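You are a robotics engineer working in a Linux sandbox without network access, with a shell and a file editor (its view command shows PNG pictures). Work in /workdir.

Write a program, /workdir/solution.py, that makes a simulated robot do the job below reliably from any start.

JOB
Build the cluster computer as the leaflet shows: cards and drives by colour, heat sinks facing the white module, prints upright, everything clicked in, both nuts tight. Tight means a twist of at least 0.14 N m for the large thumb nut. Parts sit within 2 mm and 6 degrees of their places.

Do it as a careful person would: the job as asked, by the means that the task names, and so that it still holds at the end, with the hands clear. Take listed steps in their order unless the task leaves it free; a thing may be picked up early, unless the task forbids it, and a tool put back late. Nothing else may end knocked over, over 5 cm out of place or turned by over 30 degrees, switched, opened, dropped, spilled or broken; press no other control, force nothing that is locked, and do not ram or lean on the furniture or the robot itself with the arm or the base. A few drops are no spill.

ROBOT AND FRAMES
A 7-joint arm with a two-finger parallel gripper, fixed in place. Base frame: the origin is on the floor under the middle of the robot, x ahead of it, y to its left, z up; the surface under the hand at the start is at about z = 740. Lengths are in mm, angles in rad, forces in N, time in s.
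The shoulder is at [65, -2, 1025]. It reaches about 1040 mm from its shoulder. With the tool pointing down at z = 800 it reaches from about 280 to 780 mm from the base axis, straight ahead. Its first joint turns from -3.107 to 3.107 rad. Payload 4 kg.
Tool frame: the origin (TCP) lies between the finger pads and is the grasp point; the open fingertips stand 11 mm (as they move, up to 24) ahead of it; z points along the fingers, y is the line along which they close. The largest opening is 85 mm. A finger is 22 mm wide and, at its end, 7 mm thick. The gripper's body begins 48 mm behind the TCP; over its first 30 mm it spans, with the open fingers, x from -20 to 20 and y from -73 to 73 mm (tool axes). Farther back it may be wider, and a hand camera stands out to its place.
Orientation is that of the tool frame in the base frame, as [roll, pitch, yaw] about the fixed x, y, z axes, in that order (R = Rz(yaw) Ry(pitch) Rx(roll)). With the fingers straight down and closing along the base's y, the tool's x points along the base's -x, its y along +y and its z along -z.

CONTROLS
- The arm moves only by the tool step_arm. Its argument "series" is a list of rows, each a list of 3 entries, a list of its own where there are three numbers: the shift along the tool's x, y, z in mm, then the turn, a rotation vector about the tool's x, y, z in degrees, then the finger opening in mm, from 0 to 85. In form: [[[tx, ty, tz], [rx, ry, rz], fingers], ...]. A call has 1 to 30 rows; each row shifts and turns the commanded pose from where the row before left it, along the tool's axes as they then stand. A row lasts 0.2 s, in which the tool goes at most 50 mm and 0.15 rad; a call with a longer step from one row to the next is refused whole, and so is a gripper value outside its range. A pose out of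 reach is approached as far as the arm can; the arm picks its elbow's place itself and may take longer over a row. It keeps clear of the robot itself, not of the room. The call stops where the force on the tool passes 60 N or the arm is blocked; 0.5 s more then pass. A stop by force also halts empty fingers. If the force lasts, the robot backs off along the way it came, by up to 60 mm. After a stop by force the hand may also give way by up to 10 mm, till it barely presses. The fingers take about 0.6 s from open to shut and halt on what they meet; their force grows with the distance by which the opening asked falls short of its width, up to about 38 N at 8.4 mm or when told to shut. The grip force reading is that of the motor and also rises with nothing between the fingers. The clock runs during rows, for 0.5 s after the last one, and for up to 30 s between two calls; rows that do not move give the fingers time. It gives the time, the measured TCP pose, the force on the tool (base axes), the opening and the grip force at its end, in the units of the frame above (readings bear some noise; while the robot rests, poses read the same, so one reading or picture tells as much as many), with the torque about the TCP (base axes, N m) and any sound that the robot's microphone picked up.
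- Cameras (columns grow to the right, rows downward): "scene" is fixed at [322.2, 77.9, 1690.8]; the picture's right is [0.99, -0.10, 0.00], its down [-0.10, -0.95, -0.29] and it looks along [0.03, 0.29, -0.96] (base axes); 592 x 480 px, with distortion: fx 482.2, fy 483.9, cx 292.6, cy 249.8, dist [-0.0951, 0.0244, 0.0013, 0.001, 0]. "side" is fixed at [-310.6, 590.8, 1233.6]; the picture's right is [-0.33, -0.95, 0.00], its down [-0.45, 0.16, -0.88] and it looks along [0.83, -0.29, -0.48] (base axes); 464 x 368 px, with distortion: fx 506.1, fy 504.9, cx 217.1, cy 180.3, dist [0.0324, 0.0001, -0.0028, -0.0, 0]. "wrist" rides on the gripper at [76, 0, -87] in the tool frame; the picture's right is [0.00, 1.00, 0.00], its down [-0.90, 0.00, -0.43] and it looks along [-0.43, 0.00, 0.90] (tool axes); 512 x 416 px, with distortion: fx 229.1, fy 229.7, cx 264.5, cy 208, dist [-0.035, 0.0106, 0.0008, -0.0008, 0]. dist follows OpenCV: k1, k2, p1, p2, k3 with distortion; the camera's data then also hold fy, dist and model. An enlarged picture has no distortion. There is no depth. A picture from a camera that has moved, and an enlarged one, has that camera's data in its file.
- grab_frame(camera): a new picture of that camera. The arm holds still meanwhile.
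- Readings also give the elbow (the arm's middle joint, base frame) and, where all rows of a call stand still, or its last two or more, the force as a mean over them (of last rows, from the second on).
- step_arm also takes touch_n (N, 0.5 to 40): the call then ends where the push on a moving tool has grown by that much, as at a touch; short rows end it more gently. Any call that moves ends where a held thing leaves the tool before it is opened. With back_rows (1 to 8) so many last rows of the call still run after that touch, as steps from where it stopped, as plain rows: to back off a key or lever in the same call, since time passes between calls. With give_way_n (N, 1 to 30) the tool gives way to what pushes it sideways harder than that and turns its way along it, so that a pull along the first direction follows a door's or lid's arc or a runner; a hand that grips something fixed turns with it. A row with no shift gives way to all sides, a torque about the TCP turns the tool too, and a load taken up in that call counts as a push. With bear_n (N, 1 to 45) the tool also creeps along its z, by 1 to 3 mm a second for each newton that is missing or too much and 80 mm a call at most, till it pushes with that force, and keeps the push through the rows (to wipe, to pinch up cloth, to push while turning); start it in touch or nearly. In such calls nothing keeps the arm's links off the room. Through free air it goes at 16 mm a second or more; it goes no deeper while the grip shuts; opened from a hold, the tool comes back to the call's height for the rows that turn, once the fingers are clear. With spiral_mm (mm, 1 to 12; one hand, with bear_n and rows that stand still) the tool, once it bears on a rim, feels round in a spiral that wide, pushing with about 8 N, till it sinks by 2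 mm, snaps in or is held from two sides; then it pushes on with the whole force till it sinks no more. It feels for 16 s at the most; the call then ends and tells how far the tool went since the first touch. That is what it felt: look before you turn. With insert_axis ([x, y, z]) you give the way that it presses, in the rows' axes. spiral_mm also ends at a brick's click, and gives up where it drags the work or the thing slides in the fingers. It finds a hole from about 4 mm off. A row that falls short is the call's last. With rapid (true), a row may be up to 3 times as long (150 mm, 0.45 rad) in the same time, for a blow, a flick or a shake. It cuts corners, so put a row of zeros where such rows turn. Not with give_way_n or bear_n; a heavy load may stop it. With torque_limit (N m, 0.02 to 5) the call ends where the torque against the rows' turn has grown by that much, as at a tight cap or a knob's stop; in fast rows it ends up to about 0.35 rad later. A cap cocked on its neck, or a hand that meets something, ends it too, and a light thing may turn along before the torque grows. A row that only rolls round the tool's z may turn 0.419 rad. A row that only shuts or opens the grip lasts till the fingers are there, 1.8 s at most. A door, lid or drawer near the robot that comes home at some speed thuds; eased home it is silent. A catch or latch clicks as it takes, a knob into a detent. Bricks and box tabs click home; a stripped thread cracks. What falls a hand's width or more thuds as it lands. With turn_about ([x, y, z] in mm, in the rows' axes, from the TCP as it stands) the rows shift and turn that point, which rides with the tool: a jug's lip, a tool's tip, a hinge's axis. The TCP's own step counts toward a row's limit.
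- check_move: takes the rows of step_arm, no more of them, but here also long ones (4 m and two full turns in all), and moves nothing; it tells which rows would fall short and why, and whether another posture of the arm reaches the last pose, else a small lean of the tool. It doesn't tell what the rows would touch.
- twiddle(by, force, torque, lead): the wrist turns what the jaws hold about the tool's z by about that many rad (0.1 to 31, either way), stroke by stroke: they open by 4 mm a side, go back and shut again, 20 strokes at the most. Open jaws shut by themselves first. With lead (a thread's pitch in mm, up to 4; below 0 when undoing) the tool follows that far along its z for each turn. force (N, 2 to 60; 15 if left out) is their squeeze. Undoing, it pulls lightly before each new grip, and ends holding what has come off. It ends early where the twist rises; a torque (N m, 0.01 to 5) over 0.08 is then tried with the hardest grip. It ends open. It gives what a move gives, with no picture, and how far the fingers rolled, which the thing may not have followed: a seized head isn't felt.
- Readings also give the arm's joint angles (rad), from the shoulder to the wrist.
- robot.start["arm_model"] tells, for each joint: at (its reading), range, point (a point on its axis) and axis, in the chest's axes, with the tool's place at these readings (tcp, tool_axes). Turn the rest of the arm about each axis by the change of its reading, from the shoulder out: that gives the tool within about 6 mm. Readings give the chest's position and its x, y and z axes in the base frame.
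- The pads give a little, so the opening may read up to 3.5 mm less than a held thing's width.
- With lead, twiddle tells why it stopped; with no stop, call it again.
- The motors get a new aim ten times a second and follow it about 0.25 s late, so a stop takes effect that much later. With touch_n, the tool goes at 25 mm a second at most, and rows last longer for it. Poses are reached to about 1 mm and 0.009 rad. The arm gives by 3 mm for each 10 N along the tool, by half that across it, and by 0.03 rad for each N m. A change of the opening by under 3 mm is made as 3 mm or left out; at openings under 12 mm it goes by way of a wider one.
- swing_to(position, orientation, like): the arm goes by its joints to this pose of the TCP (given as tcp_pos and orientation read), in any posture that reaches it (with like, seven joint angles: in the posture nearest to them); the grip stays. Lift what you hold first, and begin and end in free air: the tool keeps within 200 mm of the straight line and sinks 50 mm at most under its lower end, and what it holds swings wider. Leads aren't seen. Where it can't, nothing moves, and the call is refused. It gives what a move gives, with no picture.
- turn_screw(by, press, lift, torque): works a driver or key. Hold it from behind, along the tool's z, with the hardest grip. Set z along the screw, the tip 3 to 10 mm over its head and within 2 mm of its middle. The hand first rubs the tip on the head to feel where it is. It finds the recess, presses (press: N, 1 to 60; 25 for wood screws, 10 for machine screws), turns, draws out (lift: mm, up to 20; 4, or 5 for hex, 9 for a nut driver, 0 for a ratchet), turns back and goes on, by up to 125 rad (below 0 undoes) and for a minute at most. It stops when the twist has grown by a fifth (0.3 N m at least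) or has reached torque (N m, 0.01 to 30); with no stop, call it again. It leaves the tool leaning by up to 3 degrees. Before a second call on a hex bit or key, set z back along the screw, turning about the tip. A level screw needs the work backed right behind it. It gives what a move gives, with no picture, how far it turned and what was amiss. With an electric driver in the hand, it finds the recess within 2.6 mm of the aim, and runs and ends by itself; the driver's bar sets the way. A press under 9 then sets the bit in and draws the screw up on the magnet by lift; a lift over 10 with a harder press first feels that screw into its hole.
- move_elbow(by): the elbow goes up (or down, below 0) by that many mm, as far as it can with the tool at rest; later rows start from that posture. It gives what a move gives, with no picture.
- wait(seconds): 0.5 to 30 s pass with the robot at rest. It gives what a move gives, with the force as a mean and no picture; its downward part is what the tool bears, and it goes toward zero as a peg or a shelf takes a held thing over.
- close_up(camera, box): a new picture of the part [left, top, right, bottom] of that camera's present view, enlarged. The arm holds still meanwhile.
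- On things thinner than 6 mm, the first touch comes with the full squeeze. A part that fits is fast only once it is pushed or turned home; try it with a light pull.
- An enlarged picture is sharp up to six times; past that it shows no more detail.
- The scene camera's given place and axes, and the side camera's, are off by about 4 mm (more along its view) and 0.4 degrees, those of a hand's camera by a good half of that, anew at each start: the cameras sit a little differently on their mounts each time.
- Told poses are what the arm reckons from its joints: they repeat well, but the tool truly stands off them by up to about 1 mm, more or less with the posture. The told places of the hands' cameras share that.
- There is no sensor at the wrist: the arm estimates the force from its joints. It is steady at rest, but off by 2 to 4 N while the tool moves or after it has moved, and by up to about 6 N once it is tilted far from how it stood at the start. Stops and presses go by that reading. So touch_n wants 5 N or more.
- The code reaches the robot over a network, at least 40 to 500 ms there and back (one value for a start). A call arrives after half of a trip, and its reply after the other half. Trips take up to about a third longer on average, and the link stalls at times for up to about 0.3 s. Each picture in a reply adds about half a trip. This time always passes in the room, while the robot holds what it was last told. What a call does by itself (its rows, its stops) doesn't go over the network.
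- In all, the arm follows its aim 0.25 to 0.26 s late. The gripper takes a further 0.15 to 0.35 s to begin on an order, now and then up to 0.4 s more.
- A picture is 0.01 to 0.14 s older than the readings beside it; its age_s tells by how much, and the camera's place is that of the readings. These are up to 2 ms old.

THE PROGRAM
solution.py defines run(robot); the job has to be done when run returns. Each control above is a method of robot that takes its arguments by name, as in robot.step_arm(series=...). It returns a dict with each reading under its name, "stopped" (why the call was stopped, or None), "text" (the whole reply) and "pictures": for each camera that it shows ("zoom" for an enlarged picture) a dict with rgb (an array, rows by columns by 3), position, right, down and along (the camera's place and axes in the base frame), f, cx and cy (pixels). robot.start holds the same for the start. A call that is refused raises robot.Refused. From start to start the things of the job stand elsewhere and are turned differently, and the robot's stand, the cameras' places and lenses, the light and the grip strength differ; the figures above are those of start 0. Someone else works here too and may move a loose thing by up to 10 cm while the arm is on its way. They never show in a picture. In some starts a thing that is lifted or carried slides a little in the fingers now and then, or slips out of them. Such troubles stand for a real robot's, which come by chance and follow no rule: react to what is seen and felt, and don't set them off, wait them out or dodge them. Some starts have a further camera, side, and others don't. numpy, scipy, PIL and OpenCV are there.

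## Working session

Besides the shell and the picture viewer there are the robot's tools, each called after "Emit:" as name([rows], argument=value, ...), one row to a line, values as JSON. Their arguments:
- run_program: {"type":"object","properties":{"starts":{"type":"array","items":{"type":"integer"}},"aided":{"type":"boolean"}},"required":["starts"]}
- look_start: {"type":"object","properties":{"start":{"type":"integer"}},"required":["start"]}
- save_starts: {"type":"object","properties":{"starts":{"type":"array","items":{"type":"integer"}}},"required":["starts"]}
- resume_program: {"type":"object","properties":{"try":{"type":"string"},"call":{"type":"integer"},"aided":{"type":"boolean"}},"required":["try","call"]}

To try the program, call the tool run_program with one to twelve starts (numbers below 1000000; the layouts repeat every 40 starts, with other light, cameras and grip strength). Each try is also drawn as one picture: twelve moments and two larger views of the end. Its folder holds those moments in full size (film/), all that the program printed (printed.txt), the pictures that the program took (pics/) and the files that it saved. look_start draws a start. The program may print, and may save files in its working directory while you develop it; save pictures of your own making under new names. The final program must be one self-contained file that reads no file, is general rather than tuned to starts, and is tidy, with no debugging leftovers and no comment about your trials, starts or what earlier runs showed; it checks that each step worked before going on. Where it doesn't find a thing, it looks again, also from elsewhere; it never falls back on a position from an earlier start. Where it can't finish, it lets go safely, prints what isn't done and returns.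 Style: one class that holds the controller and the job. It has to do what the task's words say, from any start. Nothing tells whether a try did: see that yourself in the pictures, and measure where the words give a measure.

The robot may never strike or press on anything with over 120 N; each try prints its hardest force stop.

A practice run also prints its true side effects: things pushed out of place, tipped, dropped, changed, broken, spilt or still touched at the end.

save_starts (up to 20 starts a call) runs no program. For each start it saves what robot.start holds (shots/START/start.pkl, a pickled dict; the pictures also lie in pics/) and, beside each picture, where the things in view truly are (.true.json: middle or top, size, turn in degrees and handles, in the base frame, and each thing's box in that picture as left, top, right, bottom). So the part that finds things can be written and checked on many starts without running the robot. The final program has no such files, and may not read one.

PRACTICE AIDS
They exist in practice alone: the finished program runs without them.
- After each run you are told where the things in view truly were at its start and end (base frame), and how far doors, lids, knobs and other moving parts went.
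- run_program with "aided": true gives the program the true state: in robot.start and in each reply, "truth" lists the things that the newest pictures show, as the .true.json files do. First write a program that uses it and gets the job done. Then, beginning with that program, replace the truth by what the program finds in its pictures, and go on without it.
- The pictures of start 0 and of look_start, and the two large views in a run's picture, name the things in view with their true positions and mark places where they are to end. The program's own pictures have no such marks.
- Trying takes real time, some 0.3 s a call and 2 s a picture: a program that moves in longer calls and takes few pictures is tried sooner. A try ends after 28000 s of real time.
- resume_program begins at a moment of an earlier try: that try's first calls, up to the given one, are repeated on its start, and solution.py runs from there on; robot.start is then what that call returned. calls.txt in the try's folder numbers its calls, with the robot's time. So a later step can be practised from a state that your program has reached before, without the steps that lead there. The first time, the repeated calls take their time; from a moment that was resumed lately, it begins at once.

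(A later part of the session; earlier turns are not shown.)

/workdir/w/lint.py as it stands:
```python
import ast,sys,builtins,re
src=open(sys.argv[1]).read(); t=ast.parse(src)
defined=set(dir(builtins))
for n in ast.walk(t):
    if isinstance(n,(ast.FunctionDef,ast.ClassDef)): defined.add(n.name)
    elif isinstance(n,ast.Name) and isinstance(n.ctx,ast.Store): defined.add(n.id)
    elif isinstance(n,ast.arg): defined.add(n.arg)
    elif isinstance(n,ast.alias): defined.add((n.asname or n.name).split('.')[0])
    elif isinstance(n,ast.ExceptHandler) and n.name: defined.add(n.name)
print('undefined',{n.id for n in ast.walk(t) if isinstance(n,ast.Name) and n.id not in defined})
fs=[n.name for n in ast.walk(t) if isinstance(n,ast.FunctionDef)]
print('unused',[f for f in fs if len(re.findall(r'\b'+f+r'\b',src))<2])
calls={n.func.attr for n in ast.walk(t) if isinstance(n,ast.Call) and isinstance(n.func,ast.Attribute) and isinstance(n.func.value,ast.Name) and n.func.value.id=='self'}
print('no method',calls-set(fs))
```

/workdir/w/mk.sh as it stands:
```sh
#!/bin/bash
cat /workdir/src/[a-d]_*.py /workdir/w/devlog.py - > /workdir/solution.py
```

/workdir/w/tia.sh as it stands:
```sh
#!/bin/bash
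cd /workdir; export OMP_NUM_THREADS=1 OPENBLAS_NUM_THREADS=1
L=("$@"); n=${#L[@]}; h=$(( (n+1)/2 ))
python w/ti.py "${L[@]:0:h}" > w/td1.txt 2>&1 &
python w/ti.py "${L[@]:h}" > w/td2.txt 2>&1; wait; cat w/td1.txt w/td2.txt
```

```bash
cd /workdir; sed -n 431,845p src/d_job.py
```

```text
    def stages(self, part):
        """Poses in which a part could be set down on the mat, and how much in the way other things are there."""
        stages = [resting(part, pose(spot, (bearing(spot) + yaw) * Z) @ pose(-part.shape.middle), up, self.table - 0.5)
                  for spot in self.ground.spots for up in part.ups for yaw in np.arange(8) * np.pi / 4]
        return stages, np.array([crowding(self.ground, apply(stage, part.shape.skin[::4])) / 100 for stage in stages])

    def rate_detours(self, part):
        """All ways to hold a part and all stages for it, and how awkward each way is at its seat and on each stage."""
        others, final = self.surroundings(apart_from=part), [hold for hold in part.holds if not hold.rolled]
        ways, finish = [], []
        for number, hold in enumerate(final + part.spare):
            if distance(apply(inv(hold.tool), part.shape.skin), hand_shape(hold.width + 1)) > 0.2:
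                ways.append(hold)
                finish.append(self.strain_at_seat(part, hold.tool, hold.width) if number < len(final) else np.inf)
        stages, crowded = self.stages(part)
        strains = [[self.strain_on_mat(stage @ hold.tool, hold.width, hold.gap, others) for hold in ways] for stage in stages]
        return ways, stages, finish, crowded[:, None] + strains

    def plan_detour(self, part):
        """Finds the easiest chain of grips and of stages on the mat that leads to a part's seat; tells if there is one."""
        others = self.surroundings(apart_from=part)
        if part.detours is None:
            self.ground = ground_map(self.look_about(), self.chassis[:3, 3], others)
            part.detours = self.rate_detours(part)
        ways, stages, finish, strains = part.detours
        steps, worth = strains + [hold.cost for hold in ways], finish
        for _ in range(4):
            onward = steps + (steps + worth).min(1, keepdims=True) + REGRIP
            worth = np.minimum(finish, onward.min(0))
        least, turns = np.inf, part.turns if part.turns > 2 and abs(part.at[2, 2]) > 0.95 else 1
        sources = [part.at @ pose(turn=2 * np.pi * turn / turns * Z) for turn in range(turns)]
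        for k, (spare, risk), source in product(np.argsort(worth), ((10, 0.0), (5, 1.0)), sources):
            hold, gaps = ways[k], (ways[k].width, ways[k].width + spare)
            tool, cost = source @ hold.grip, hold.cost + risk + worth[k]
            if cost < least and cost + self.strain(tool, *gaps) < least:
                cost += self.strain_on_mat(tool, *gaps, others)
                if cost < least:
                    least, part.at, self.hold, hold.gap = cost, source, hold, gaps[1]
                    self.stage = None if worth[k] == finish[k] else stages[onward[:, k].argmin()]
        return least < np.inf

    # ------------------------------------------------------------ taking a part

    def confirm(self, part, between_fingers=False):
        """Checks in a close picture that a loose part is still where it was seen, and refines its pose.

        Tells whether it has changed only a little. Between the fingers, too little shows to judge its colours.
        """
        spread = 2.0 if between_fingers else 4.0
        view, others = self.look(bounds(part.shape, part.at, 2 * spread)), self.surroundings(apart_from=part)
        found = settle(part, part.at, [view], others, spread)
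        if found.support < 0.53 and not between_fingers:
            shifted = max((settle(part, pose(8 * way) @ part.at, [view], others, spread) for way in (X, -X, Y, -Y)),
                          key=lambda other: other.score)
            found = shifted if shifted.score > 0.6 else found
        if found.support < 0.4 or not between_fingers and (found.support < 0.53 or found.match < 0.15):
            part.decoys.append(apply(part.at, part.key.centre))
            part.at, part.hint = None, part.at[:3, 3]
            raise Trouble('it is not where it was seen')
        if not part.upset and found.at[2, 3] < self.table - 2.5:
            part.hint, part.upset = part.at[:3, 3], True
            raise Trouble('it no longer stands as it did')
        step, part.at = offset(part.at, found.at), found.at
        return norm(step[:3]) < 2 * spread and norm(step[3:]) < 0.2

    def take(self, part):
        """Picks a part up."""
        self.clicked = False
        if abs(self.state['joint angles'][2]) > 0.8:
            self.move(self.aloft(self.tool, 60))
            self.swing(self.tool)
        if part.at is not None and part.hint is not None:
            found = self.examine(part, part.at)
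            part.at, part.hint = (found.at, None) if found else (None, part.hint)
        if part.at is None:
            self.hunt(part)
        for _ in range(3):
            self.plan(part)
            self.gap = self.hold.gap
            self.travel(drawn_in(backed(part.at @ self.hold.grip, 55)))
            if self.confirm(part):
                break
        if not part.upset:
            self.move(backed(part.at @ self.hold.grip, 30))
        if not self.nudge(part.at @ self.hold.grip, touch_n=LIGHT_TOUCH):
            if self.tool[2, 3] - (part.at @ self.hold.grip)[2, 3] > 1.5:
                self.snags.append(part.at @ self.hold.grip)
                raise Trouble('the fingers met something beside it')
        if not self.confirm(part, between_fingers=True):
            raise Trouble('it does not lie as it seemed to')
        if norm(offset(self.tool, part.at @ self.hold.grip)[:3]) > 1.8:
            self.nudge(part.at @ self.hold.grip, touch_n=LIGHT_TOUCH)
        step = offset(self.hold.grip, inv(part.at) @ self.tool) * (1, 0, 1, 0, 1, 0)
        self.set_gap(0.0)
        if not -4 < self.state['finger_gap'] - self.hold.width < 2.5:
            raise Trouble('the fingers did not close on it squarely')
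        self.held, self.in_hand = part, inv(moved(self.hold.tool, step))
        self.gripped = self.in_hand
        way_out = part.at[:3, 2] if part.at[2, 2] > 0.8 and part.kind != 'backplane' else Z
        if not self.move(pose((part.stand + 15) * way_out) @ self.tool, stride=10):
            raise Trouble('it would not come up')

    def turn_round(self):
        """Notes that the held part is half a turn from how it seemed to be."""
        poses = self.held.at, self.in_hand, self.gripped
        self.held.at, self.in_hand, self.gripped = (at @ pose(turn=np.pi * Z) for at in poses)

    def check_heat_sink(self):
        """Makes sure which way round the held card is."""
        self.move(self.aloft(self.tool))
        view = self.look(bounds(self.held.shape, self.tool @ self.in_hand, 8))
        if fin_evidence(self.feel(view, ()).at, view) < 0:
            self.turn_round()

    def feel(self, view, others):
        """Measures how the held part sits between the fingers, where it may have slid or swung."""
        def fitted(aside, down, pitch, spread=(4, 0.7, 4, 0.04, 0.1, 0.01), widths=(3.0, 1.5, 0.7, 0.3)):
            start = frame @ pose((aside, 0, down), pitch * Y) @ pose(-15 * Z) @ self.gripped
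            return fit(self.held.shape, start, [view], others, spread, frame, widths)

        def rating(other):
            return other.support * colour_match(self.held.shape, other.at, [view], others)

        frame = view.tool @ pose(15 * Z)
        found = still = fitted(0, 0, 0, (1.0, 0.7, 1.0, 0.01, 0.02, 0.01), (1.0, 0.5, 0.3))
        slid = max((fitted(0, down, pitch) for down in (0, 6) for pitch in (0, -0.2, 0.2)), key=lambda other: other.support)
        if slid.support > max(found.support + 0.07, 0.4):
            found = slid
        if found.support < 0.58:
            swung = max((fitted(*start) for start in product((0, -9, 9), (0, 8, 16), np.arange(-1.2, 1.25, 0.15))), key=rating)
            if swung.support > 0.58 and rating(swung) > rating(found) + 0.1:
                found = swung
        self.in_hand = inv(view.tool) @ found.at
        if found is not still:
            self.gripped = self.in_hand
        return found

    def let_go(self):
        """Opens the fingers and draws them back."""
        self.held = None
        self.set_gap(self.hold.width + 6)
        self.draw_back(45)

    def set_down(self, at):
        """Lowers the held part to a pose in which it rests, until it touches, and leaves it there."""
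        part = self.held
        self.travel(drawn_in(raised(at @ inv(self.in_hand), part.stand + 25)))
        self.feel(self.look(bounds(part.shape, self.tool @ self.in_hand, 8)), ())
        if self.nudge(raised(at @ inv(self.in_hand), part.stand + 5), touch_n=LIGHT_TOUCH):
            self.move(raised(self.tool, -part.stand - 15), touch_n=LIGHT_TOUCH, stride=3)
        part.at, self.stage = self.tool @ self.in_hand, None
        part.hint, part.upset = part.at[:3, 3], True
        self.hold.cost += 0.3
        self.let_go()

    def put_away(self):
        """Puts the held part back where it was laid out or, failing that, on the mat as the grip allows."""
        part, gaps, others = self.held, (self.hold.width, self.hold.width + 6), self.surroundings()
        place, tool = part.at, inv(self.in_hand)
        if part.upset or self.strain(place @ tool, *gaps, others) == np.inf:
            stages, crowded = self.stages(part)
            costs = crowded + [self.strain_on_mat(stage @ tool, *gaps, others) - 2 * stage[2, 2] for stage in stages]
            if costs.min() < np.inf:
                place = stages[costs.argmin()]
        self.set_down(place)

    # ------------------------------------------------------------ building a part in

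    def sight(self, seat, reach=1.0):
        """Measures the held part and its seat in one picture; gives the tool pose that has the part seated."""
        part, assembly = self.held, self.assembly()
        around = apply(self.chassis @ seat, 25 * reach * np.array([X, Y, -X, -Y]))
        view = self.look(np.vstack([around] + [bounds(part.shape, at, 3) for at in (self.tool @ self.in_hand, self.chassis @ seat)]))
        held = self.feel(view, [(assembly, self.chassis)])
        if part.kind == 'guide' and reach > 1 and facing(part, held.at, [view], ()) < 0:
            self.turn_round()
            raise Trouble('its grooves face the wrong way')
        found = fit(assembly, self.chassis, [view], [(part.shape, held.at)],
                    (reach, reach, 0.3, 0.002, 0.002, 0.005 * reach), self.chassis @ seat, (reach, reach / 2, 0.5, 0.3))
        if found.support < 0.36 and reach > 1:
            centre = self.chassis[:3, 3]
            if not self.spot_chassis(self.peer(centre, posture(self.tool)[5], 380), centre, 180):
                raise Trouble('the chassis is not where it was')
            raise Trouble('the chassis has been moved')
        self.place_chassis((found.at + self.chassis) / 2)
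        return found.at @ seat @ inv(self.in_hand)

    def short_of(self, seated):
        """How far the held part is from its seat: sideways, and in height."""
        step = (self.tool @ self.in_hand - seated @ self.in_hand)[:3, 3]
        return norm(step[:2]), step[2]

    def bring(self, part):
        """Carries the held part to the chassis and lines it up just over its seat; gives that seat."""
        for _ in range(2):
            cost, goal = self.best_pose(part, raised(self.chassis @ part.seat, 2), inv(self.in_hand),
                                        self.hold.width - 2, self.hold.width + 4, part.entry + 3)
            if cost == np.inf:
                self.put_away()
                raise Trouble('it has slid too far in the fingers')
            seat, before = inv(self.chassis) @ raised(goal, -2), self.in_hand
            self.travel(self.aloft(raised(goal, part.entry + 8) @ inv(self.in_hand)))
            seated = self.sight(seat, 2.0)
            if norm(offset(before, self.in_hand) / (3, 3, 3, 0.05, 0.05, 0.05)) < 1:
                break
        self.move(raised(seated, max(self.short_of(seated)[1] - 25, part.entry + 10)))
        for _ in range(4):
            if not self.nudge(raised(seated, part.entry + 3), stride=15, touch_n=LIGHT_TOUCH):
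                self.draw_back(8)
            seated = self.sight(seat)
            if self.short_of(seated)[0] < 0.6:
                break
        return seat

    def shortfall(self, seat):
        """Looks how far the held part still stands over its seat."""
        aside, short = self.short_of(self.sight(seat))
        if aside > 5 and not self.clicked:
            raise Trouble('it went beside its seat')
        return short

    def push(self, force):
        """Pushes straight down up to a force."""
        self.move(raised(self.tool, -0.3 * force - 10), stride=2, touch_n=force)

    def feel_in(self, force):
        """Feels round for the opening under the held part, then pushes."""
        self.move(pause=5, bear_n=force, spiral_mm=3.0, insert_axis=(self.tool[:3, :3].T @ -Z).tolist())

    def insert(self, part):
        """Sets the held part into its seat, as far as the grip can push it, and lets go."""
        if part.kind == 'card':
            self.check_heat_sink()
        seat = self.bring(part)
        self.clicked = False
        self.move(raised(self.tool, -part.entry - 12), touch_n=LIGHT_TOUCH, stride=5)
        short = self.shortfall(seat)
        if short > part.snug and not self.clicked:
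            self.feel_in(10)
            short = self.shortfall(seat)
        allowed = part.snug
        if part.snap and short < part.snug:
            grip = self.in_hand
            self.push(part.snap)
            if not self.clicked:
                short = self.shortfall(seat)
                if short > 3 and norm((self.in_hand - grip)[:3, 3]) < 2.5:
                    self.feel_in(part.snap)
                    short, allowed = self.shortfall(seat), 4.0
        if short > allowed and not self.clicked:
            raise Trouble('it would not go into its seat')
        part.seated, part.at = True, self.chassis @ part.seat if self.clicked else self.tool @ self.in_hand
        self.let_go()

    def look_at_seat(self, part):
        """A picture of a part's seat from above; the chassis is measured anew by it."""
        seat = self.chassis @ part.seat
        self.travel(self.viewpoint(apply(seat, part.shape.middle), np.clip(posture(self.tool)[5], -2, 2), 220, 0.35))
        view = self.look(bounds(part.shape, seat, 30))
        found = fit(self.assembly(), self.chassis, [view], [(part.shape, seat)], (2, 2, 0.3, 0.002, 0.002, 0.01), seat)
        if found.support > 0.45:
            self.place_chassis(found.at)
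        return view

    def check_seat(self, part):
        """Looks whether a part that was lost over its seat has dropped into it."""
        place, self.dropped = self.dropped, None
        if place is not None and norm((place - (self.chassis @ part.seat)[:3, 3])[:2]) < 50:
            view, others = self.look_at_seat(part), self.surroundings()
            found = max((fit(part.shape, raised(self.chassis @ part.seat, height), [view], others, SEATED)
                         for height in (0, part.snug - 1.5)), key=lambda found: found.support)
            if found.support > 0.53 and colour_match(part.shape, found.at, [view], others) > 0.25:
                part.seated, part.at, part.hint = True, found.at, None

    def height_in_seat(self, part):
        """Checks that a part which was let go stands in its seat; tells how far over its end place."""
        view = self.look(bounds(part.shape, part.at, 8))
        found = fit(part.shape, part.at, [view], self.surroundings(apart_from=part), SEATED)
        if found.support < 0.3:
            self.dropped = part.at[:3, 3]
            part.seated, part.at, part.hint, part.upset = False, None, self.dropped, True
            raise Trouble('it did not stay in its seat')
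        return found.at[2, 3] - (self.chassis @ part.seat)[2, 3]

    def press_home(self, part):
        """Presses with shut fingers on a part that stands in its seat."""
        top = pointing_down((SLOTS['green'] * (part.kind == 'backplane'), 0, part.shape.corners[:, 2].max() + finger_reach(0)), 0)
        tool = min((self.chassis @ part.seat @ top @ pose(turn=turn * Z) for turn in (0, np.pi)),
                   key=lambda tool: abs(posture(tool)[5] - posture(self.tool)[5]) + 10 * (not in_reach(tool)))
        self.gap = 0.0
        self.travel(raised(tool, 30))
        self.move(raised(tool, -6), touch_n=LIGHT_TOUCH, stride=5)
        for force in (30, 40):
            if not self.clicked:
                self.push(force)
        self.draw_back(15)
        part.at = self.chassis @ part.seat
        self.gap = self.hold.width + 6
        self.draw_back(25)

    def tighten(self, part):
        """Runs a nut down its rod in rolls that keep within the wrist's turn, until it resists twice in a row."""
        rod, resisted = (self.chassis @ part.seat)[:3, 3], 0
        for _ in range(24):
            self.gap = 28.0
            tool = pointing_down(np.r_[rod[:2], part.at[2, 3] + 2.5 + finger_reach(20)], bearing(rod) + 2.0)
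            if norm(self.tool[:3, 3] - tool[:3, 3]) > 10:
                self.travel(raised(tool, 20))
            roll = posture(self.tool)[5] - posture(tool)[5]
            self.follow([self.tool @ pose(turn=share * roll * Z) for share in np.linspace(0, 1, 2 + int(abs(roll) / 0.4))])
            if not self.move(tool, touch_n=LIGHT_TOUCH):
                raise Trouble('the fingers met something beside it')
            self.note(self.robot.twiddle(by=4.0, lead=NUT_PITCH, torque=NUT_TWIST))
            part.at = raised(part.at, -NUT_PITCH * self.state['fingers rolled'] / (2 * np.pi))
            part.at[2, 3] = max(part.at[2, 3], rod[2])
            stopped = self.state['stopped'] or ''
            if stopped and 'twist' not in stopped:
                raise Trouble(stopped)
            resisted = resisted + 1 if stopped else 0
            if resisted == 2:
                self.draw_back(45)
                return
        raise Trouble('it would not come tight')

    def secure(self, part):
        """Does what a part in its seat still needs, and checks the outcome."""
        if lean(self.tool) > 0.4 and part.kind == 'nut' or norm((self.tool - part.at)[:3, 3]) > 170:
            height = (part.at - self.chassis @ part.seat)[2, 3]
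            self.look_at_seat(part)
            part.at = raised(self.chassis @ part.seat, height)
        self.height_in_seat(part)
        if part.kind == 'nut':
            self.tighten(part)
        elif part.snap and not self.clicked:
            self.press_home(part)
        else:
            return
        height = self.height_in_seat(part)
        if part.kind == 'nut' and height > 3:
            part.at = raised(self.chassis @ part.seat, height)
            raise Trouble('it stands too high')
        if part.snap and not self.clicked:
            part.seated, part.at, part.upset = False, raised(self.chassis @ part.seat, height), True
            part.hint = part.at[:3, 3]
            raise Trouble('it did not click in')

    # ------------------------------------------------------------ the job

    def build_in(self, part):
        """Takes one part to its place; after a mishap it clears the hand and goes on from how things stand."""
        self.snags, mishaps = [], []
        for _ in range(20):
            try:
                self.check_seat(part)
                if not part.seated:
                    if not self.held:
                        self.take(part)
                    if self.stage is not None:
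                        self.set_down(self.stage)
                        continue
                    self.insert(part)
                self.secure(part)
                part.done, part.at = True, self.chassis @ part.seat
                return
            except Trouble as trouble:
                print(f'{part.name}: {trouble}')
                mishaps.append(str(trouble))
                self.recover(part, len(mishaps) % 3 == 0)
                if mishaps.count(mishaps[-1]) > (2 if 'nowhere' in mishaps[-1] else 5):
                    break
        raise Trouble(f'the {part.name} could not be built in')

    def recover(self, part, start_over):
        """Takes the hand out of harm's way; to start over, it puts its load back and will try another hold."""
        try:
            if not self.held and self.hold:
                self.set_gap(max(self.gap, self.hold.width + 6))
            self.draw_back(part.entry + 10 if self.held else 45)
            if self.hold and start_over and not part.seated:
                self.hold.cost += 2
                if self.held:
                    self.put_away()
                elif part.at is not None:
                    part.at, part.hint = None, part.at[:3, 3]
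                part.upset, part.decoys, part.detours = True, [], None
        except Trouble as trouble:
            print(f'{part.name}: {trouble}')

    def build(self):
        try:
            self.find_chassis()
            self.calibrate()
            self.survey()
            for part in self.parts:
                self.inspect_hint(part)
            for part in self.parts:
                self.build_in(part)
        except Trouble as trouble:
            print(f'Stopping: {trouble}.')
        self.retire()
        missing = [part.name for part in self.parts if not part.done]
        print(f'Not built in: {", ".join(missing)}.' if missing else 'The cluster computer is built.')

    def retire(self):
        """Leaves the hand empty and high over the work."""
        try:
            if self.held:
                self.put_away()
            self.move(self.aloft(self.tool, 80))
        except Trouble as trouble:
            print(f'While clearing the hand: {trouble}.')


def run(robot):
    Builder(robot).build()
```

```bash
cd /workdir; cat w/quick.py w/drop2.py w/mix.py; cat w/devlog.py; cat w/ti.py
```

```text
class Quick(Dev):
    def tighten(s, part):
        if START % 4 == 0 and part is s.parts[13]: return Dev.tighten(s, part)
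        s.clicked = True; part.at = s.chassis @ part.seat; s.skip = True
    def height_in_seat(s, part):
        if vars(s).pop('skip', 0): return 0.0
        return Dev.height_in_seat(s, part)
class Dropper(Quick):
    todo = ()
    def travel(s, goal):
        if s.held and not s.held.upset and [p is s.held for p in s.parts].index(True) in s.todo: s.drop(goal)
        Dev.travel(s, goal)
    def check_heat_sink(s):
        if not s.held.upset and [p is s.held for p in s.parts].index(True) in s.todo: s.drop(s.aloft(raised(s.chassis @ s.held.seat, 30) @ inv(s.in_hand)))
        Dev.check_heat_sink(s)
    def drop(s, goal):
        part = s.held; k = [p is part for p in s.parts].index(True); s.todo = [j for j in s.todo if j != k]
        rng = np.random.default_rng(START * 100 + k); way = [s.aloft(s.tool), s.aloft(goal)]
        poses = [s.tool] + path(s.tool, way[0], 45) + path(way[0], way[1], 45)
        row = int(rng.choice([1, 2, 2, 3, 3, 4, 5])); poses = poses[:row + 6]; log('DROP', part.name, 'row', row)
        steps = [offset(a, b) for a, b in zip(poses, poses[1:])]
        rows = [[st[:3].round(3).tolist(), np.degrees(st[3:]).round(3).tolist(), 0.0 if i < row else s.hold.width + 14.0] for i, st in enumerate(steps)]
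        s.held = None; s.gap = s.hold.width + 14.0; s.note(s.robot.step_arm(series=rows))
        part.at, part.hint, part.upset, part.decoys = None, poses[min(row + 1, len(poses) - 1)][:3, 3], True, []; s.dropped = part.hint
        raise Trouble('DROPPED')
    def some(s, only):
        s.find_chassis(); s.calibrate(); s.survey()
        for k in only: s.inspect_hint(s.parts[k])
        s.rest(only)
    def rest(s, only):
        for k in only:
            if s.parts[k].done or (k >= 15 and not s.parts[k - 9].done): continue
            try: s.build_in(s.parts[k])
            except Trouble as t:
                print('GAVE UP', t); s.retire()
        s.retire()
def run(robot):
    if START not in PLAN:
        b = Dev(robot); return guarded(b.build)
    b = Dropper(robot); only, b.todo = PLAN[START]; guarded(lambda: b.some(only))


# ===== development only
import time, pickle, os, traceback, sys
np.set_printoptions(suppress=True, precision=2, linewidth=220)
START = int(os.getcwd().split('start')[-1]) if 'start' in os.getcwd() else 0
LOG = open('log.txt', 'w'); T0 = time.time(); CNT = SimpleNamespace(call=0, pic=0, fit=0); _print = print
def log(*a): _print(*a, file=LOG, flush=True)
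def print(*a): log('!!!', f'#{CNT.call}', *a); _print(*a)
def deg(v): return np.round(np.asarray(v) * [1, 1, 1, 57.3, 57.3, 57.3], 2)
def pp(f): return np.r_[f[:3, 3], np.degrees([heading(f), np.arccos(min(1, abs(f[2, 2])))])].round(1)
def pq(part, f): return f'{apply(f, part.shape.middle).round(0)} up {f[2, :3].round(2)}'
def extra(st):
    known = ('clock', 'tcp_pos', 'orientation', 'force', 'wrist_torque', 'finger_gap', 'grasp_force', 'joint', 'elbow', 'chest', 'mean force', 'stops so far')
    return ' | '.join(l for l in st['text'].split('\n') if not l.startswith(known))
class Spy:
    def __init__(s, r): s.r = r; s.start = r.start; s.Refused = r.Refused
    def __getattr__(s, n):
        def f(**k):
            CNT.call += 1; out = getattr(s.r, n)(**k)
            if n == 'close_up' and out.get('truth'):
                for t in out['truth']['things'] if isinstance(out['truth'], dict) else out['truth']: TRUTH[t['name'], tuple(t['centre'])] = (CNT.call, t)
            if n not in ('close_up', 'grab_frame', 'step_arm'): log(f'  #{CNT.call}', n, {a: np.round(b, 2).tolist() for a, b in k.items() if a != 'series'}, out.get('tcp_pos'), 'F', out.get('force'), 'T', out.get('wrist_torque'), out.get('finger_gap'), f"t={out.get('clock')}", extra(out))
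            elif n == 'step_arm' and extra(out): log(f'  #{CNT.call} says', extra(out).replace('the force on the tool changed by as much as was asked; the commanded pose now lies on the row\'s line, as far along as the tool got', 'touch'))
            elif 'heard' in out['text']: log(f'  #{CNT.call} says', out['text'])
            return out
        return f
_fit = fit
def overlay(v, items, others=()):
    im = np.clip(v.rgb * 1.25, 0, 255).astype(np.uint8)
    for th, at, col in items:
        pl = edges_in_view(th, at, v, others)[0]
        for p in project(v, apply(at, pl)): cv2.circle(im, (int(p[0] * 16), int(p[1] * 16)), 13, col, -1, cv2.LINE_AA, 4)
    return im
def mark(v, thing, at, others=()):
    if not hasattr(v, 'n'): return
    base = getattr(v, 'drawn', None); im = overlay(v, [(thing, at, (255, 0, 255) if base is None else (0, 255, 255))], others)
    if base is not None: im = np.where((im != np.clip(v.rgb * 1.25, 0, 255).astype(np.uint8)).any(2)[..., None], im, base)
    v.drawn = im; os.makedirs('ov', exist_ok=True); cv2.imwrite(f'ov/{v.n:03d}.jpg', im[..., ::-1])
FITS = []
def fit(thing, at, views, others, spread, frame=None, *a, **k):
    r = _fit(thing, at, views, others, spread, frame, *a, **k)
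    who = sys._getframe(1).f_code.co_name
    if who == 'fitted': FITS.append(r)
    elif who not in ('settle', 'leaflet'):
        log(f'    fit[{who}] pic{getattr(views[-1], "n", "?")} step', deg(r.step), f'sup {r.support:.2f} n {r.seen:.0f} at', pp(r.at)); mark(views[-1], thing, r.at, others)
    return r
_settle = settle
def settle(part, at, views, others, *a):
    r = _settle(part, at, views, others, *a)
    if sys._getframe(1).f_code.co_name == 'confirm':
        log(f'    confirm pic{views[-1].n} step', deg(offset(at, r.at)), f'sup {r.support:.2f} match {r.match:.2f} n {r.seen:.0f} at', pp(r.at)); mark(views[-1], part.shape, r.at, others)
    return r
_search = search
def search(part, *a):
    r = _search(part, *a); seen = []
    if sys._getframe(1).f_code.co_name == 'search_fallen': return r
    for f in r:
        if all(norm((f.at - g.at)[:3, 3]) > 8 for g in seen): seen.append(f)
    log('    search', part.name, ' | '.join(f'{f.score:.2f} ({f.support:.2f}/{f.match:.2f}) {pp(f.at)[[0, 1, 3]].round()}' for f in seen[:3])); return r
_fallen = search_fallen
FALLEN = []
def search_fallen(part, views, centre, radius, others, starts=()):
    t0 = time.process_time(); r = _fallen(part, views, centre, radius, others, starts); seen = []
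    for f in r:
        if all(norm(apply(f.at, part.shape.corners) - apply(g.at, part.shape.corners)).max() > (8 if starts else 60) for g in seen): seen.append(f)
    log(f'    fallen pics {views[0].n}-{views[-1].n} {time.process_time() - t0:.0f}s', ' | '.join(f'{f.score:.2f} ({f.support:.2f}/{f.match:.2f}) {pq(part, f.at)}' for f in seen[:3]), 'TRUE', true_of(part, centre))
    FALLEN.append(dict(name=part.name, views=[v.n for v in views], centre=centre, radius=radius, starts=list(starts), best=r[0].at if r else None, true=true_of(part, centre), parts=[p.at if p is not part else None for p in ME[0].parts])); pickle.dump(FALLEN, open('fallen.pkl', 'wb'))
    if r and starts:
        for v in views: mark(v, part.shape, r[0].at, others)
    return r
TRUTH = {}; ME = []
def true_of(part, centre):
    T = [t for k, (n, t) in TRUTH.items() if t['name'].split()[-1] == part.kind and (' ' not in part.name or t['name'].split()[0] == part.name.split()[0]) and CNT.call - n < 12]
    return [(t['centre'], t['tilt'], t['yaw']) for t in sorted(T, key=lambda t: norm(np.array(t['centre']) - centre))]
_fins = fin_evidence
def fin_evidence(at, view):
    r = _fins(at, view)
    if sys._getframe(1).f_code.co_name == 'check_heat_sink': log(f'    fins pic{view.n} {r:.3f}', 'FLIPPED' if r < 0 else '')
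    return r
KEEP = ('at', 'hint', 'decoys', 'seated', 'done', 'upset')
class Dev(Builder):
    def __init__(s, robot, state=None):
        spy = Spy(robot); ME.append(s)
        if state: spy.start = {**robot.start, 'pictures': pickle.load(open('/workdir/shots/0/start.pkl', 'rb'))['pictures']}
        Builder.__init__(s, spy)
        if state: s.restore(f'/workdir/runs/{state}.pkl'); s.note(robot.start)
    def follow(s, poses, **k):
        goal = poses[-1]; ok = None
        try: ok = Builder.follow(s, poses, **k)
        finally: log(f'  #{CNT.call} move', pp(goal), 'miss', deg(offset(goal, s.tool)), {a: b for a, b in k.items() if a != 'insert_axis'} or '', 'F', s.state['force'], 'gap', s.state['finger_gap'], f"t={s.state['clock']}", '' if ok else 'STOP')
        return ok
    def enlarge(s, *a, **k):
        v = Builder.enlarge(s, *a, **k); CNT.pic += 1; v.n = CNT.call
        os.makedirs('views', exist_ok=True)
        pickle.dump(dict(n=v.n, camera=v.camera, told=v.told, f=v.f, centre=v.centre, rgb=v.rgb, tool=v.tool, gap=s.state['finger_gap'], chassis=s.chassis, in_hand=s.in_hand, gripped=s.gripped, mat=s.mat, leaflets=[l[1] for l in s.leaflets], held=s.held and s.held.name, parts=[(p.name, p.at, p.done) for p in s.parts]), open(f'views/{v.n:03d}.pkl', 'wb'))
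        return v
    def save(s, tag):
        d = {k: v for k, v in vars(s).items() if k not in ('robot', 'parts', 'held', 'state', 'chassis_shape', 'leaflets', 'mapped_for')}
        d['_parts'] = [{k: v for k, v in vars(p).items() if k in KEEP} for p in s.parts]; d['_leaflets'] = [l[1] for l in s.leaflets]
        d['_held'] = None if s.held is None else [p is s.held for p in s.parts].index(True)
        d['_call'] = CNT.call; pickle.dump(d, open(f'state_{tag}.pkl', 'wb')); log(f'== saved {tag} at call {CNT.call} t={s.state["clock"]} real {time.time() - T0:.0f} cpu {time.process_time():.0f} joints', s.state['joint angles'])
    def restore(s, f):
        d = pickle.load(open(f, 'rb'))
        for p, q in zip(s.parts, d.pop('_parts')): vars(p).update(q)
        CNT.call = d.pop('_call'); h = d.pop('_held'); s.held = None if h is None else s.parts[h]; s.leaflets = [(leaflet_shape(130, 3), at) for at in d.pop('_leaflets')]
        vars(s).update(d); s.state = s.robot.start
    def build_in(s, part):
        k = [p is part for p in s.parts].index(True); s.save(str(k)); log('=====', k, part.name); Builder.build_in(s, part)
    def recover(s, part, *a):
        s.save(f'c{CNT.call}'); Builder.recover(s, part, *a)
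    def carry_on(s, last=99):
        try:
            for k, part in enumerate(s.parts):
                if not part.done and k <= last: s.build_in(part)
        except Trouble as trouble: print(f'Stopping: {trouble}.')
        s.retire()
    def orbit(s, heights=(260, 290, 260, 290)):
        centre = apply(s.chassis, (0, 10, 20)); V = []
        for twist, h in zip((-2.0, -0.7, 0.7, 2.0), heights):
            s.travel(s.viewpoint(centre, twist, h)); V.append(s.look(bounds(s.assembly(), s.chassis, 3))); log('orbit', V[-1].n)
        ch = _fit(s.chassis_shape, s.chassis, V, [(p.shape, p.at) for p in s.parts if p.done], (2, 2, 1, .002, .002, .01)).at
        for p in s.parts:
            if p.done:
                r = _fit(p.shape, ch @ p.seat, V, s.surroundings(apart_from=p), (2, 2, 3, .03, .03, .03 if p.turns < 3 else 1e-4)); log('   END', p.name, deg(r.step), f'sup {r.support:.2f} n {r.seen:.0f}')
    def feel(s, view, others):
        FITS.clear(); g = s.gripped; r = Builder.feel(s, view, others)
        log(f'    feel pic{view.n} sup {FITS[0].support:.2f} wide {max(f.support for f in FITS[1:]):.2f} n {r.seen:.0f} in hand', deg(offset(s.hold.tool, inv(s.in_hand))), 'SLID' if s.gripped is not g else ''); mark(view, s.held.shape, r.at, others); return r
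    def sight(s, seat, *a):
        m = Builder.sight(s, seat, *a); log('    sight miss', deg(offset(m @ s.in_hand, s.tool @ s.in_hand))); return m
    def height_in_seat(s, part):
        h = Builder.height_in_seat(s, part); log(f'    height in seat {h:.1f} clicked {s.clicked}'); return h
    def plan(s, part):
        t0 = time.process_time(); Builder.plan(s, part); h = s.hold
        log('    plan', h.width, h.tool[:3, 3], f'cost {h.cost:.2f} gap {h.gap}', posture(part.at @ h.grip), f'{time.process_time() - t0:.1f}s', 'along', h.tool[:3, 2], 'STAGE ' + pq(part, s.stage) + f' lean {np.degrees(lean(s.stage @ h.tool)):.0f}' if s.stage is not None else '')
    def calibrate(s):
        Builder.calibrate(s); log('calibrated', pp(s.chassis), deg(offset(np.eye(4), s.camera_error)), s.mat)
    def survey(s):
        log('survey'); Builder.survey(s); log('  leaflets', [pp(l[1]) for l in s.leaflets], 'unknown', [p.name for p in s.parts if p.at is None])
def guarded(f):
    try: f()
    except Exception: log(traceback.format_exc()); _print('EXC', traceback.format_exc().splitlines()[-1])
# offline test of identify on saved survey views
import os,sys,time
os.environ['OMP_NUM_THREADS']='1'
exec(open('/workdir/w/dev.py').read())
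exec(compile(open('/workdir/src/d_job.py').read(),'d','exec'))
def offline(d):
    s=int(d.split('start')[1]); V=loadviews(d); old=int(d[:3])<22
    if old:
        V=loadviews(d,range(7,15)); m=prep(V); ch=V[0].chassis
    else:
        V=loadviews(d,range(12,30)); m=V[0].mat; ch=V[0].chassis
        for v in V: v.maps={}
    b=Builder.__new__(Builder); b.parts=kit(); b.chassis=ch; b.chassis_shape=chassis_shape(); b.leaflets=[]; b.held=None; b.table=740.
    while len(b.leaflets)<3 and (at:=leaflet(V,ch[:3,3])) is not None:
        b.leaflets.append((leaflet_shape(130,3),at))
        for v in V: v.cover.append(b.leaflets[-1]); v.maps.pop('open',None)
    return s,b,V
if __name__=='__main__':
  for d in sys.argv[1:]:
    s,b,V=offline(d); _,T=truth_parts(s); t0=time.time(); R={}
    _s=search
    def search(part,*a):
        R[part.name]=r=_s(part,*a); return r
    b.identify(b.parts,V,b.chassis[:3,3],480); search=_s; F=R["fan"]; out=[f"FAN {F[0].score:.2f} next "+"".join([f"{f.score:.2f}" for f in F if norm((f.at-F[0].at)[:3,3])>30][:1])]
    for p in b.parts:
        if p.at is None:
            c=[norm((t.at[:3,3]-p.hint)[:2]) for t in T if t.name==p.name and t.at is not None] if p.hint is not None else [-1]
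            out.append(f'{p.name}: NONE hint {min(c,default=-2):.0f} '+' '.join(f'{f.support:.2f}/{f.match:.2f}' for f in R[p.name][:1])); continue
        c=[(norm((t.at-p.at)[:2,3]),np.degrees(wrap(heading(p.at)-heading(t.at)))) for t in T if t.name==p.name and t.at is not None]
        e=min(c) if c else None
        bad=e and (e[0]>3 or (p.turns==1 and abs(e[1])>10))
        r=min(R[p.name],key=lambda f:norm((f.at-p.at)[:3,3]))
        if bad or r.score<0.55: out.append(f"{p.name}: {r.support:.2f}/{r.match:.2f} "+(f"e{e[0]:.1f} {e[1]:.0f}°" if e else '')+(' BAD' if bad else ''))
    print(d,len(b.leaflets),' | '.join(out),f'{time.time()-t0:.0f}s',flush=True)
```

```bash
cd /workdir; cat src/[a-d]_*.py > /tmp/sol.py; python w/lint.py /tmp/sol.py; time w/tia.sh 030_start422 031_start2001 031_start2004 031_start2008 030_start426 030_start427
```

```text
undefined set()
unused ['__init__']
no method set()
030_start422 2 FAN 0.72 next 0.45 31s
031_start2001 2 FAN 0.73 next 0.43 41s
031_start2004 2 FAN 0.75 next 0.44 | blue drive: NONE hint -2 0.50/0.36 | green drive: 0.58/0.45 e3.0 -177° BAD 35s
031_start2008 2 FAN 0.73 next 0.45 39s
030_start426 2 FAN 0.72 next 0.58 44s
030_start427 2 FAN 0.74 next 0.62 | yellow card: 0.71/0.76 e1.8 179° BAD 31s
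real	2m52.661s
user	5m19.638s
sys	0m5.564s
```

```bash
cd /workdir; tail -3 solution.py | cut -c1-1500; cat w/rec.sh; cat w/brief.sh; for d in runs/031*; do echo $d $(tail -1 $d/calls.txt | cut -c1-60); done
```

```text
        b = Dev(robot); return guarded(b.build)
    b = Dropper(robot); only, b.todo = PLAN[START]; guarded(lambda: b.some(only))
PLAN = {s: ([0, 3, 5, 10, 11, 12, 13, 14], [0, 13, 14, (3, 5)[k % 2]]) for k, s in enumerate((2001, 2003, 2004, 2006, 2008, 2011, 2012, 2016, 2023, 2028, 2033, 2036))}
#!/bin/bash
# the recovery story of a log, short
grep -E "=====|!!!|DROP |fallen pics|STAGE|straighten|Error|FLIPPED|plan .*" "$1" | awk '/=====/{h=$0; on=0; next} /!!!|DROP/{if(!on){print h}; on=1} on{print}' | sed -E "s/ +/ /g; s/\. / /g; s/\.\]/]/g; s/\.0,/,/g;s/\.0\]/]/g; s/\.0\)/)/g; s/ \| .* TRUE/ TRUE/; s/\), \(.*//; s/fallen pics//; s/ [0-9.]+s / /; s/gap [0-9.]+ //" | cut -c1-${2:-200}
#!/bin/bash
# brief view of a log: parts, troubles, sounds, spirals, slides, end state
grep -E "=====|!!!|heard|spiral|SLID|FLIPPED|END|Error|unknown|height in|left the|slip" "$1" | sed -E "s/the commanded pose is now the measured one//; s/ +/ /g; s/move \[[^]]*\] miss \[[^]]*\]//" | cut -c1-${2:-170}
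runs/031_start2001 396 1001.5 s step_arm
runs/031_start2003 416 954.5 s step_arm
runs/031_start2004 439 1204.0 s step_arm
runs/031_start2006 478 1356.2 s step_arm
runs/031_start2008 347 927.5 s step_arm
runs/031_start2011 397 758.1 s step_arm
runs/031_start2012 390 1044.9 s step_arm
runs/031_start2016 414 1050.3 s step_arm
runs/031_start2023 373 906.8 s step_arm
runs/031_start2028 387 881.6 s step_arm
runs/031_start2033 418 988.7 s step_arm
runs/031_start2036 440 989.1 s step_arm
```

```bash
cd /workdir; cp -r src w/src_v10; (cat w/quick.py w/drop2.py w/mix.py; echo 'PLAN = {s: ([0, 3 + k % 2, 7 + k % 3, 10, 11, 12, 13, 14, 16 + k % 3], [3, 4, 13, 14, 16 + k % 3]) for k, s in enumerate((3005, 3007, 3009, 3010, 3013, 3014, 3017, 3019, 3021, 3024, 3028, 3030))}') | w/mk.sh; python -c "import ast;ast.parse(open('solution.py').read())"
```

```text
(no output)
```

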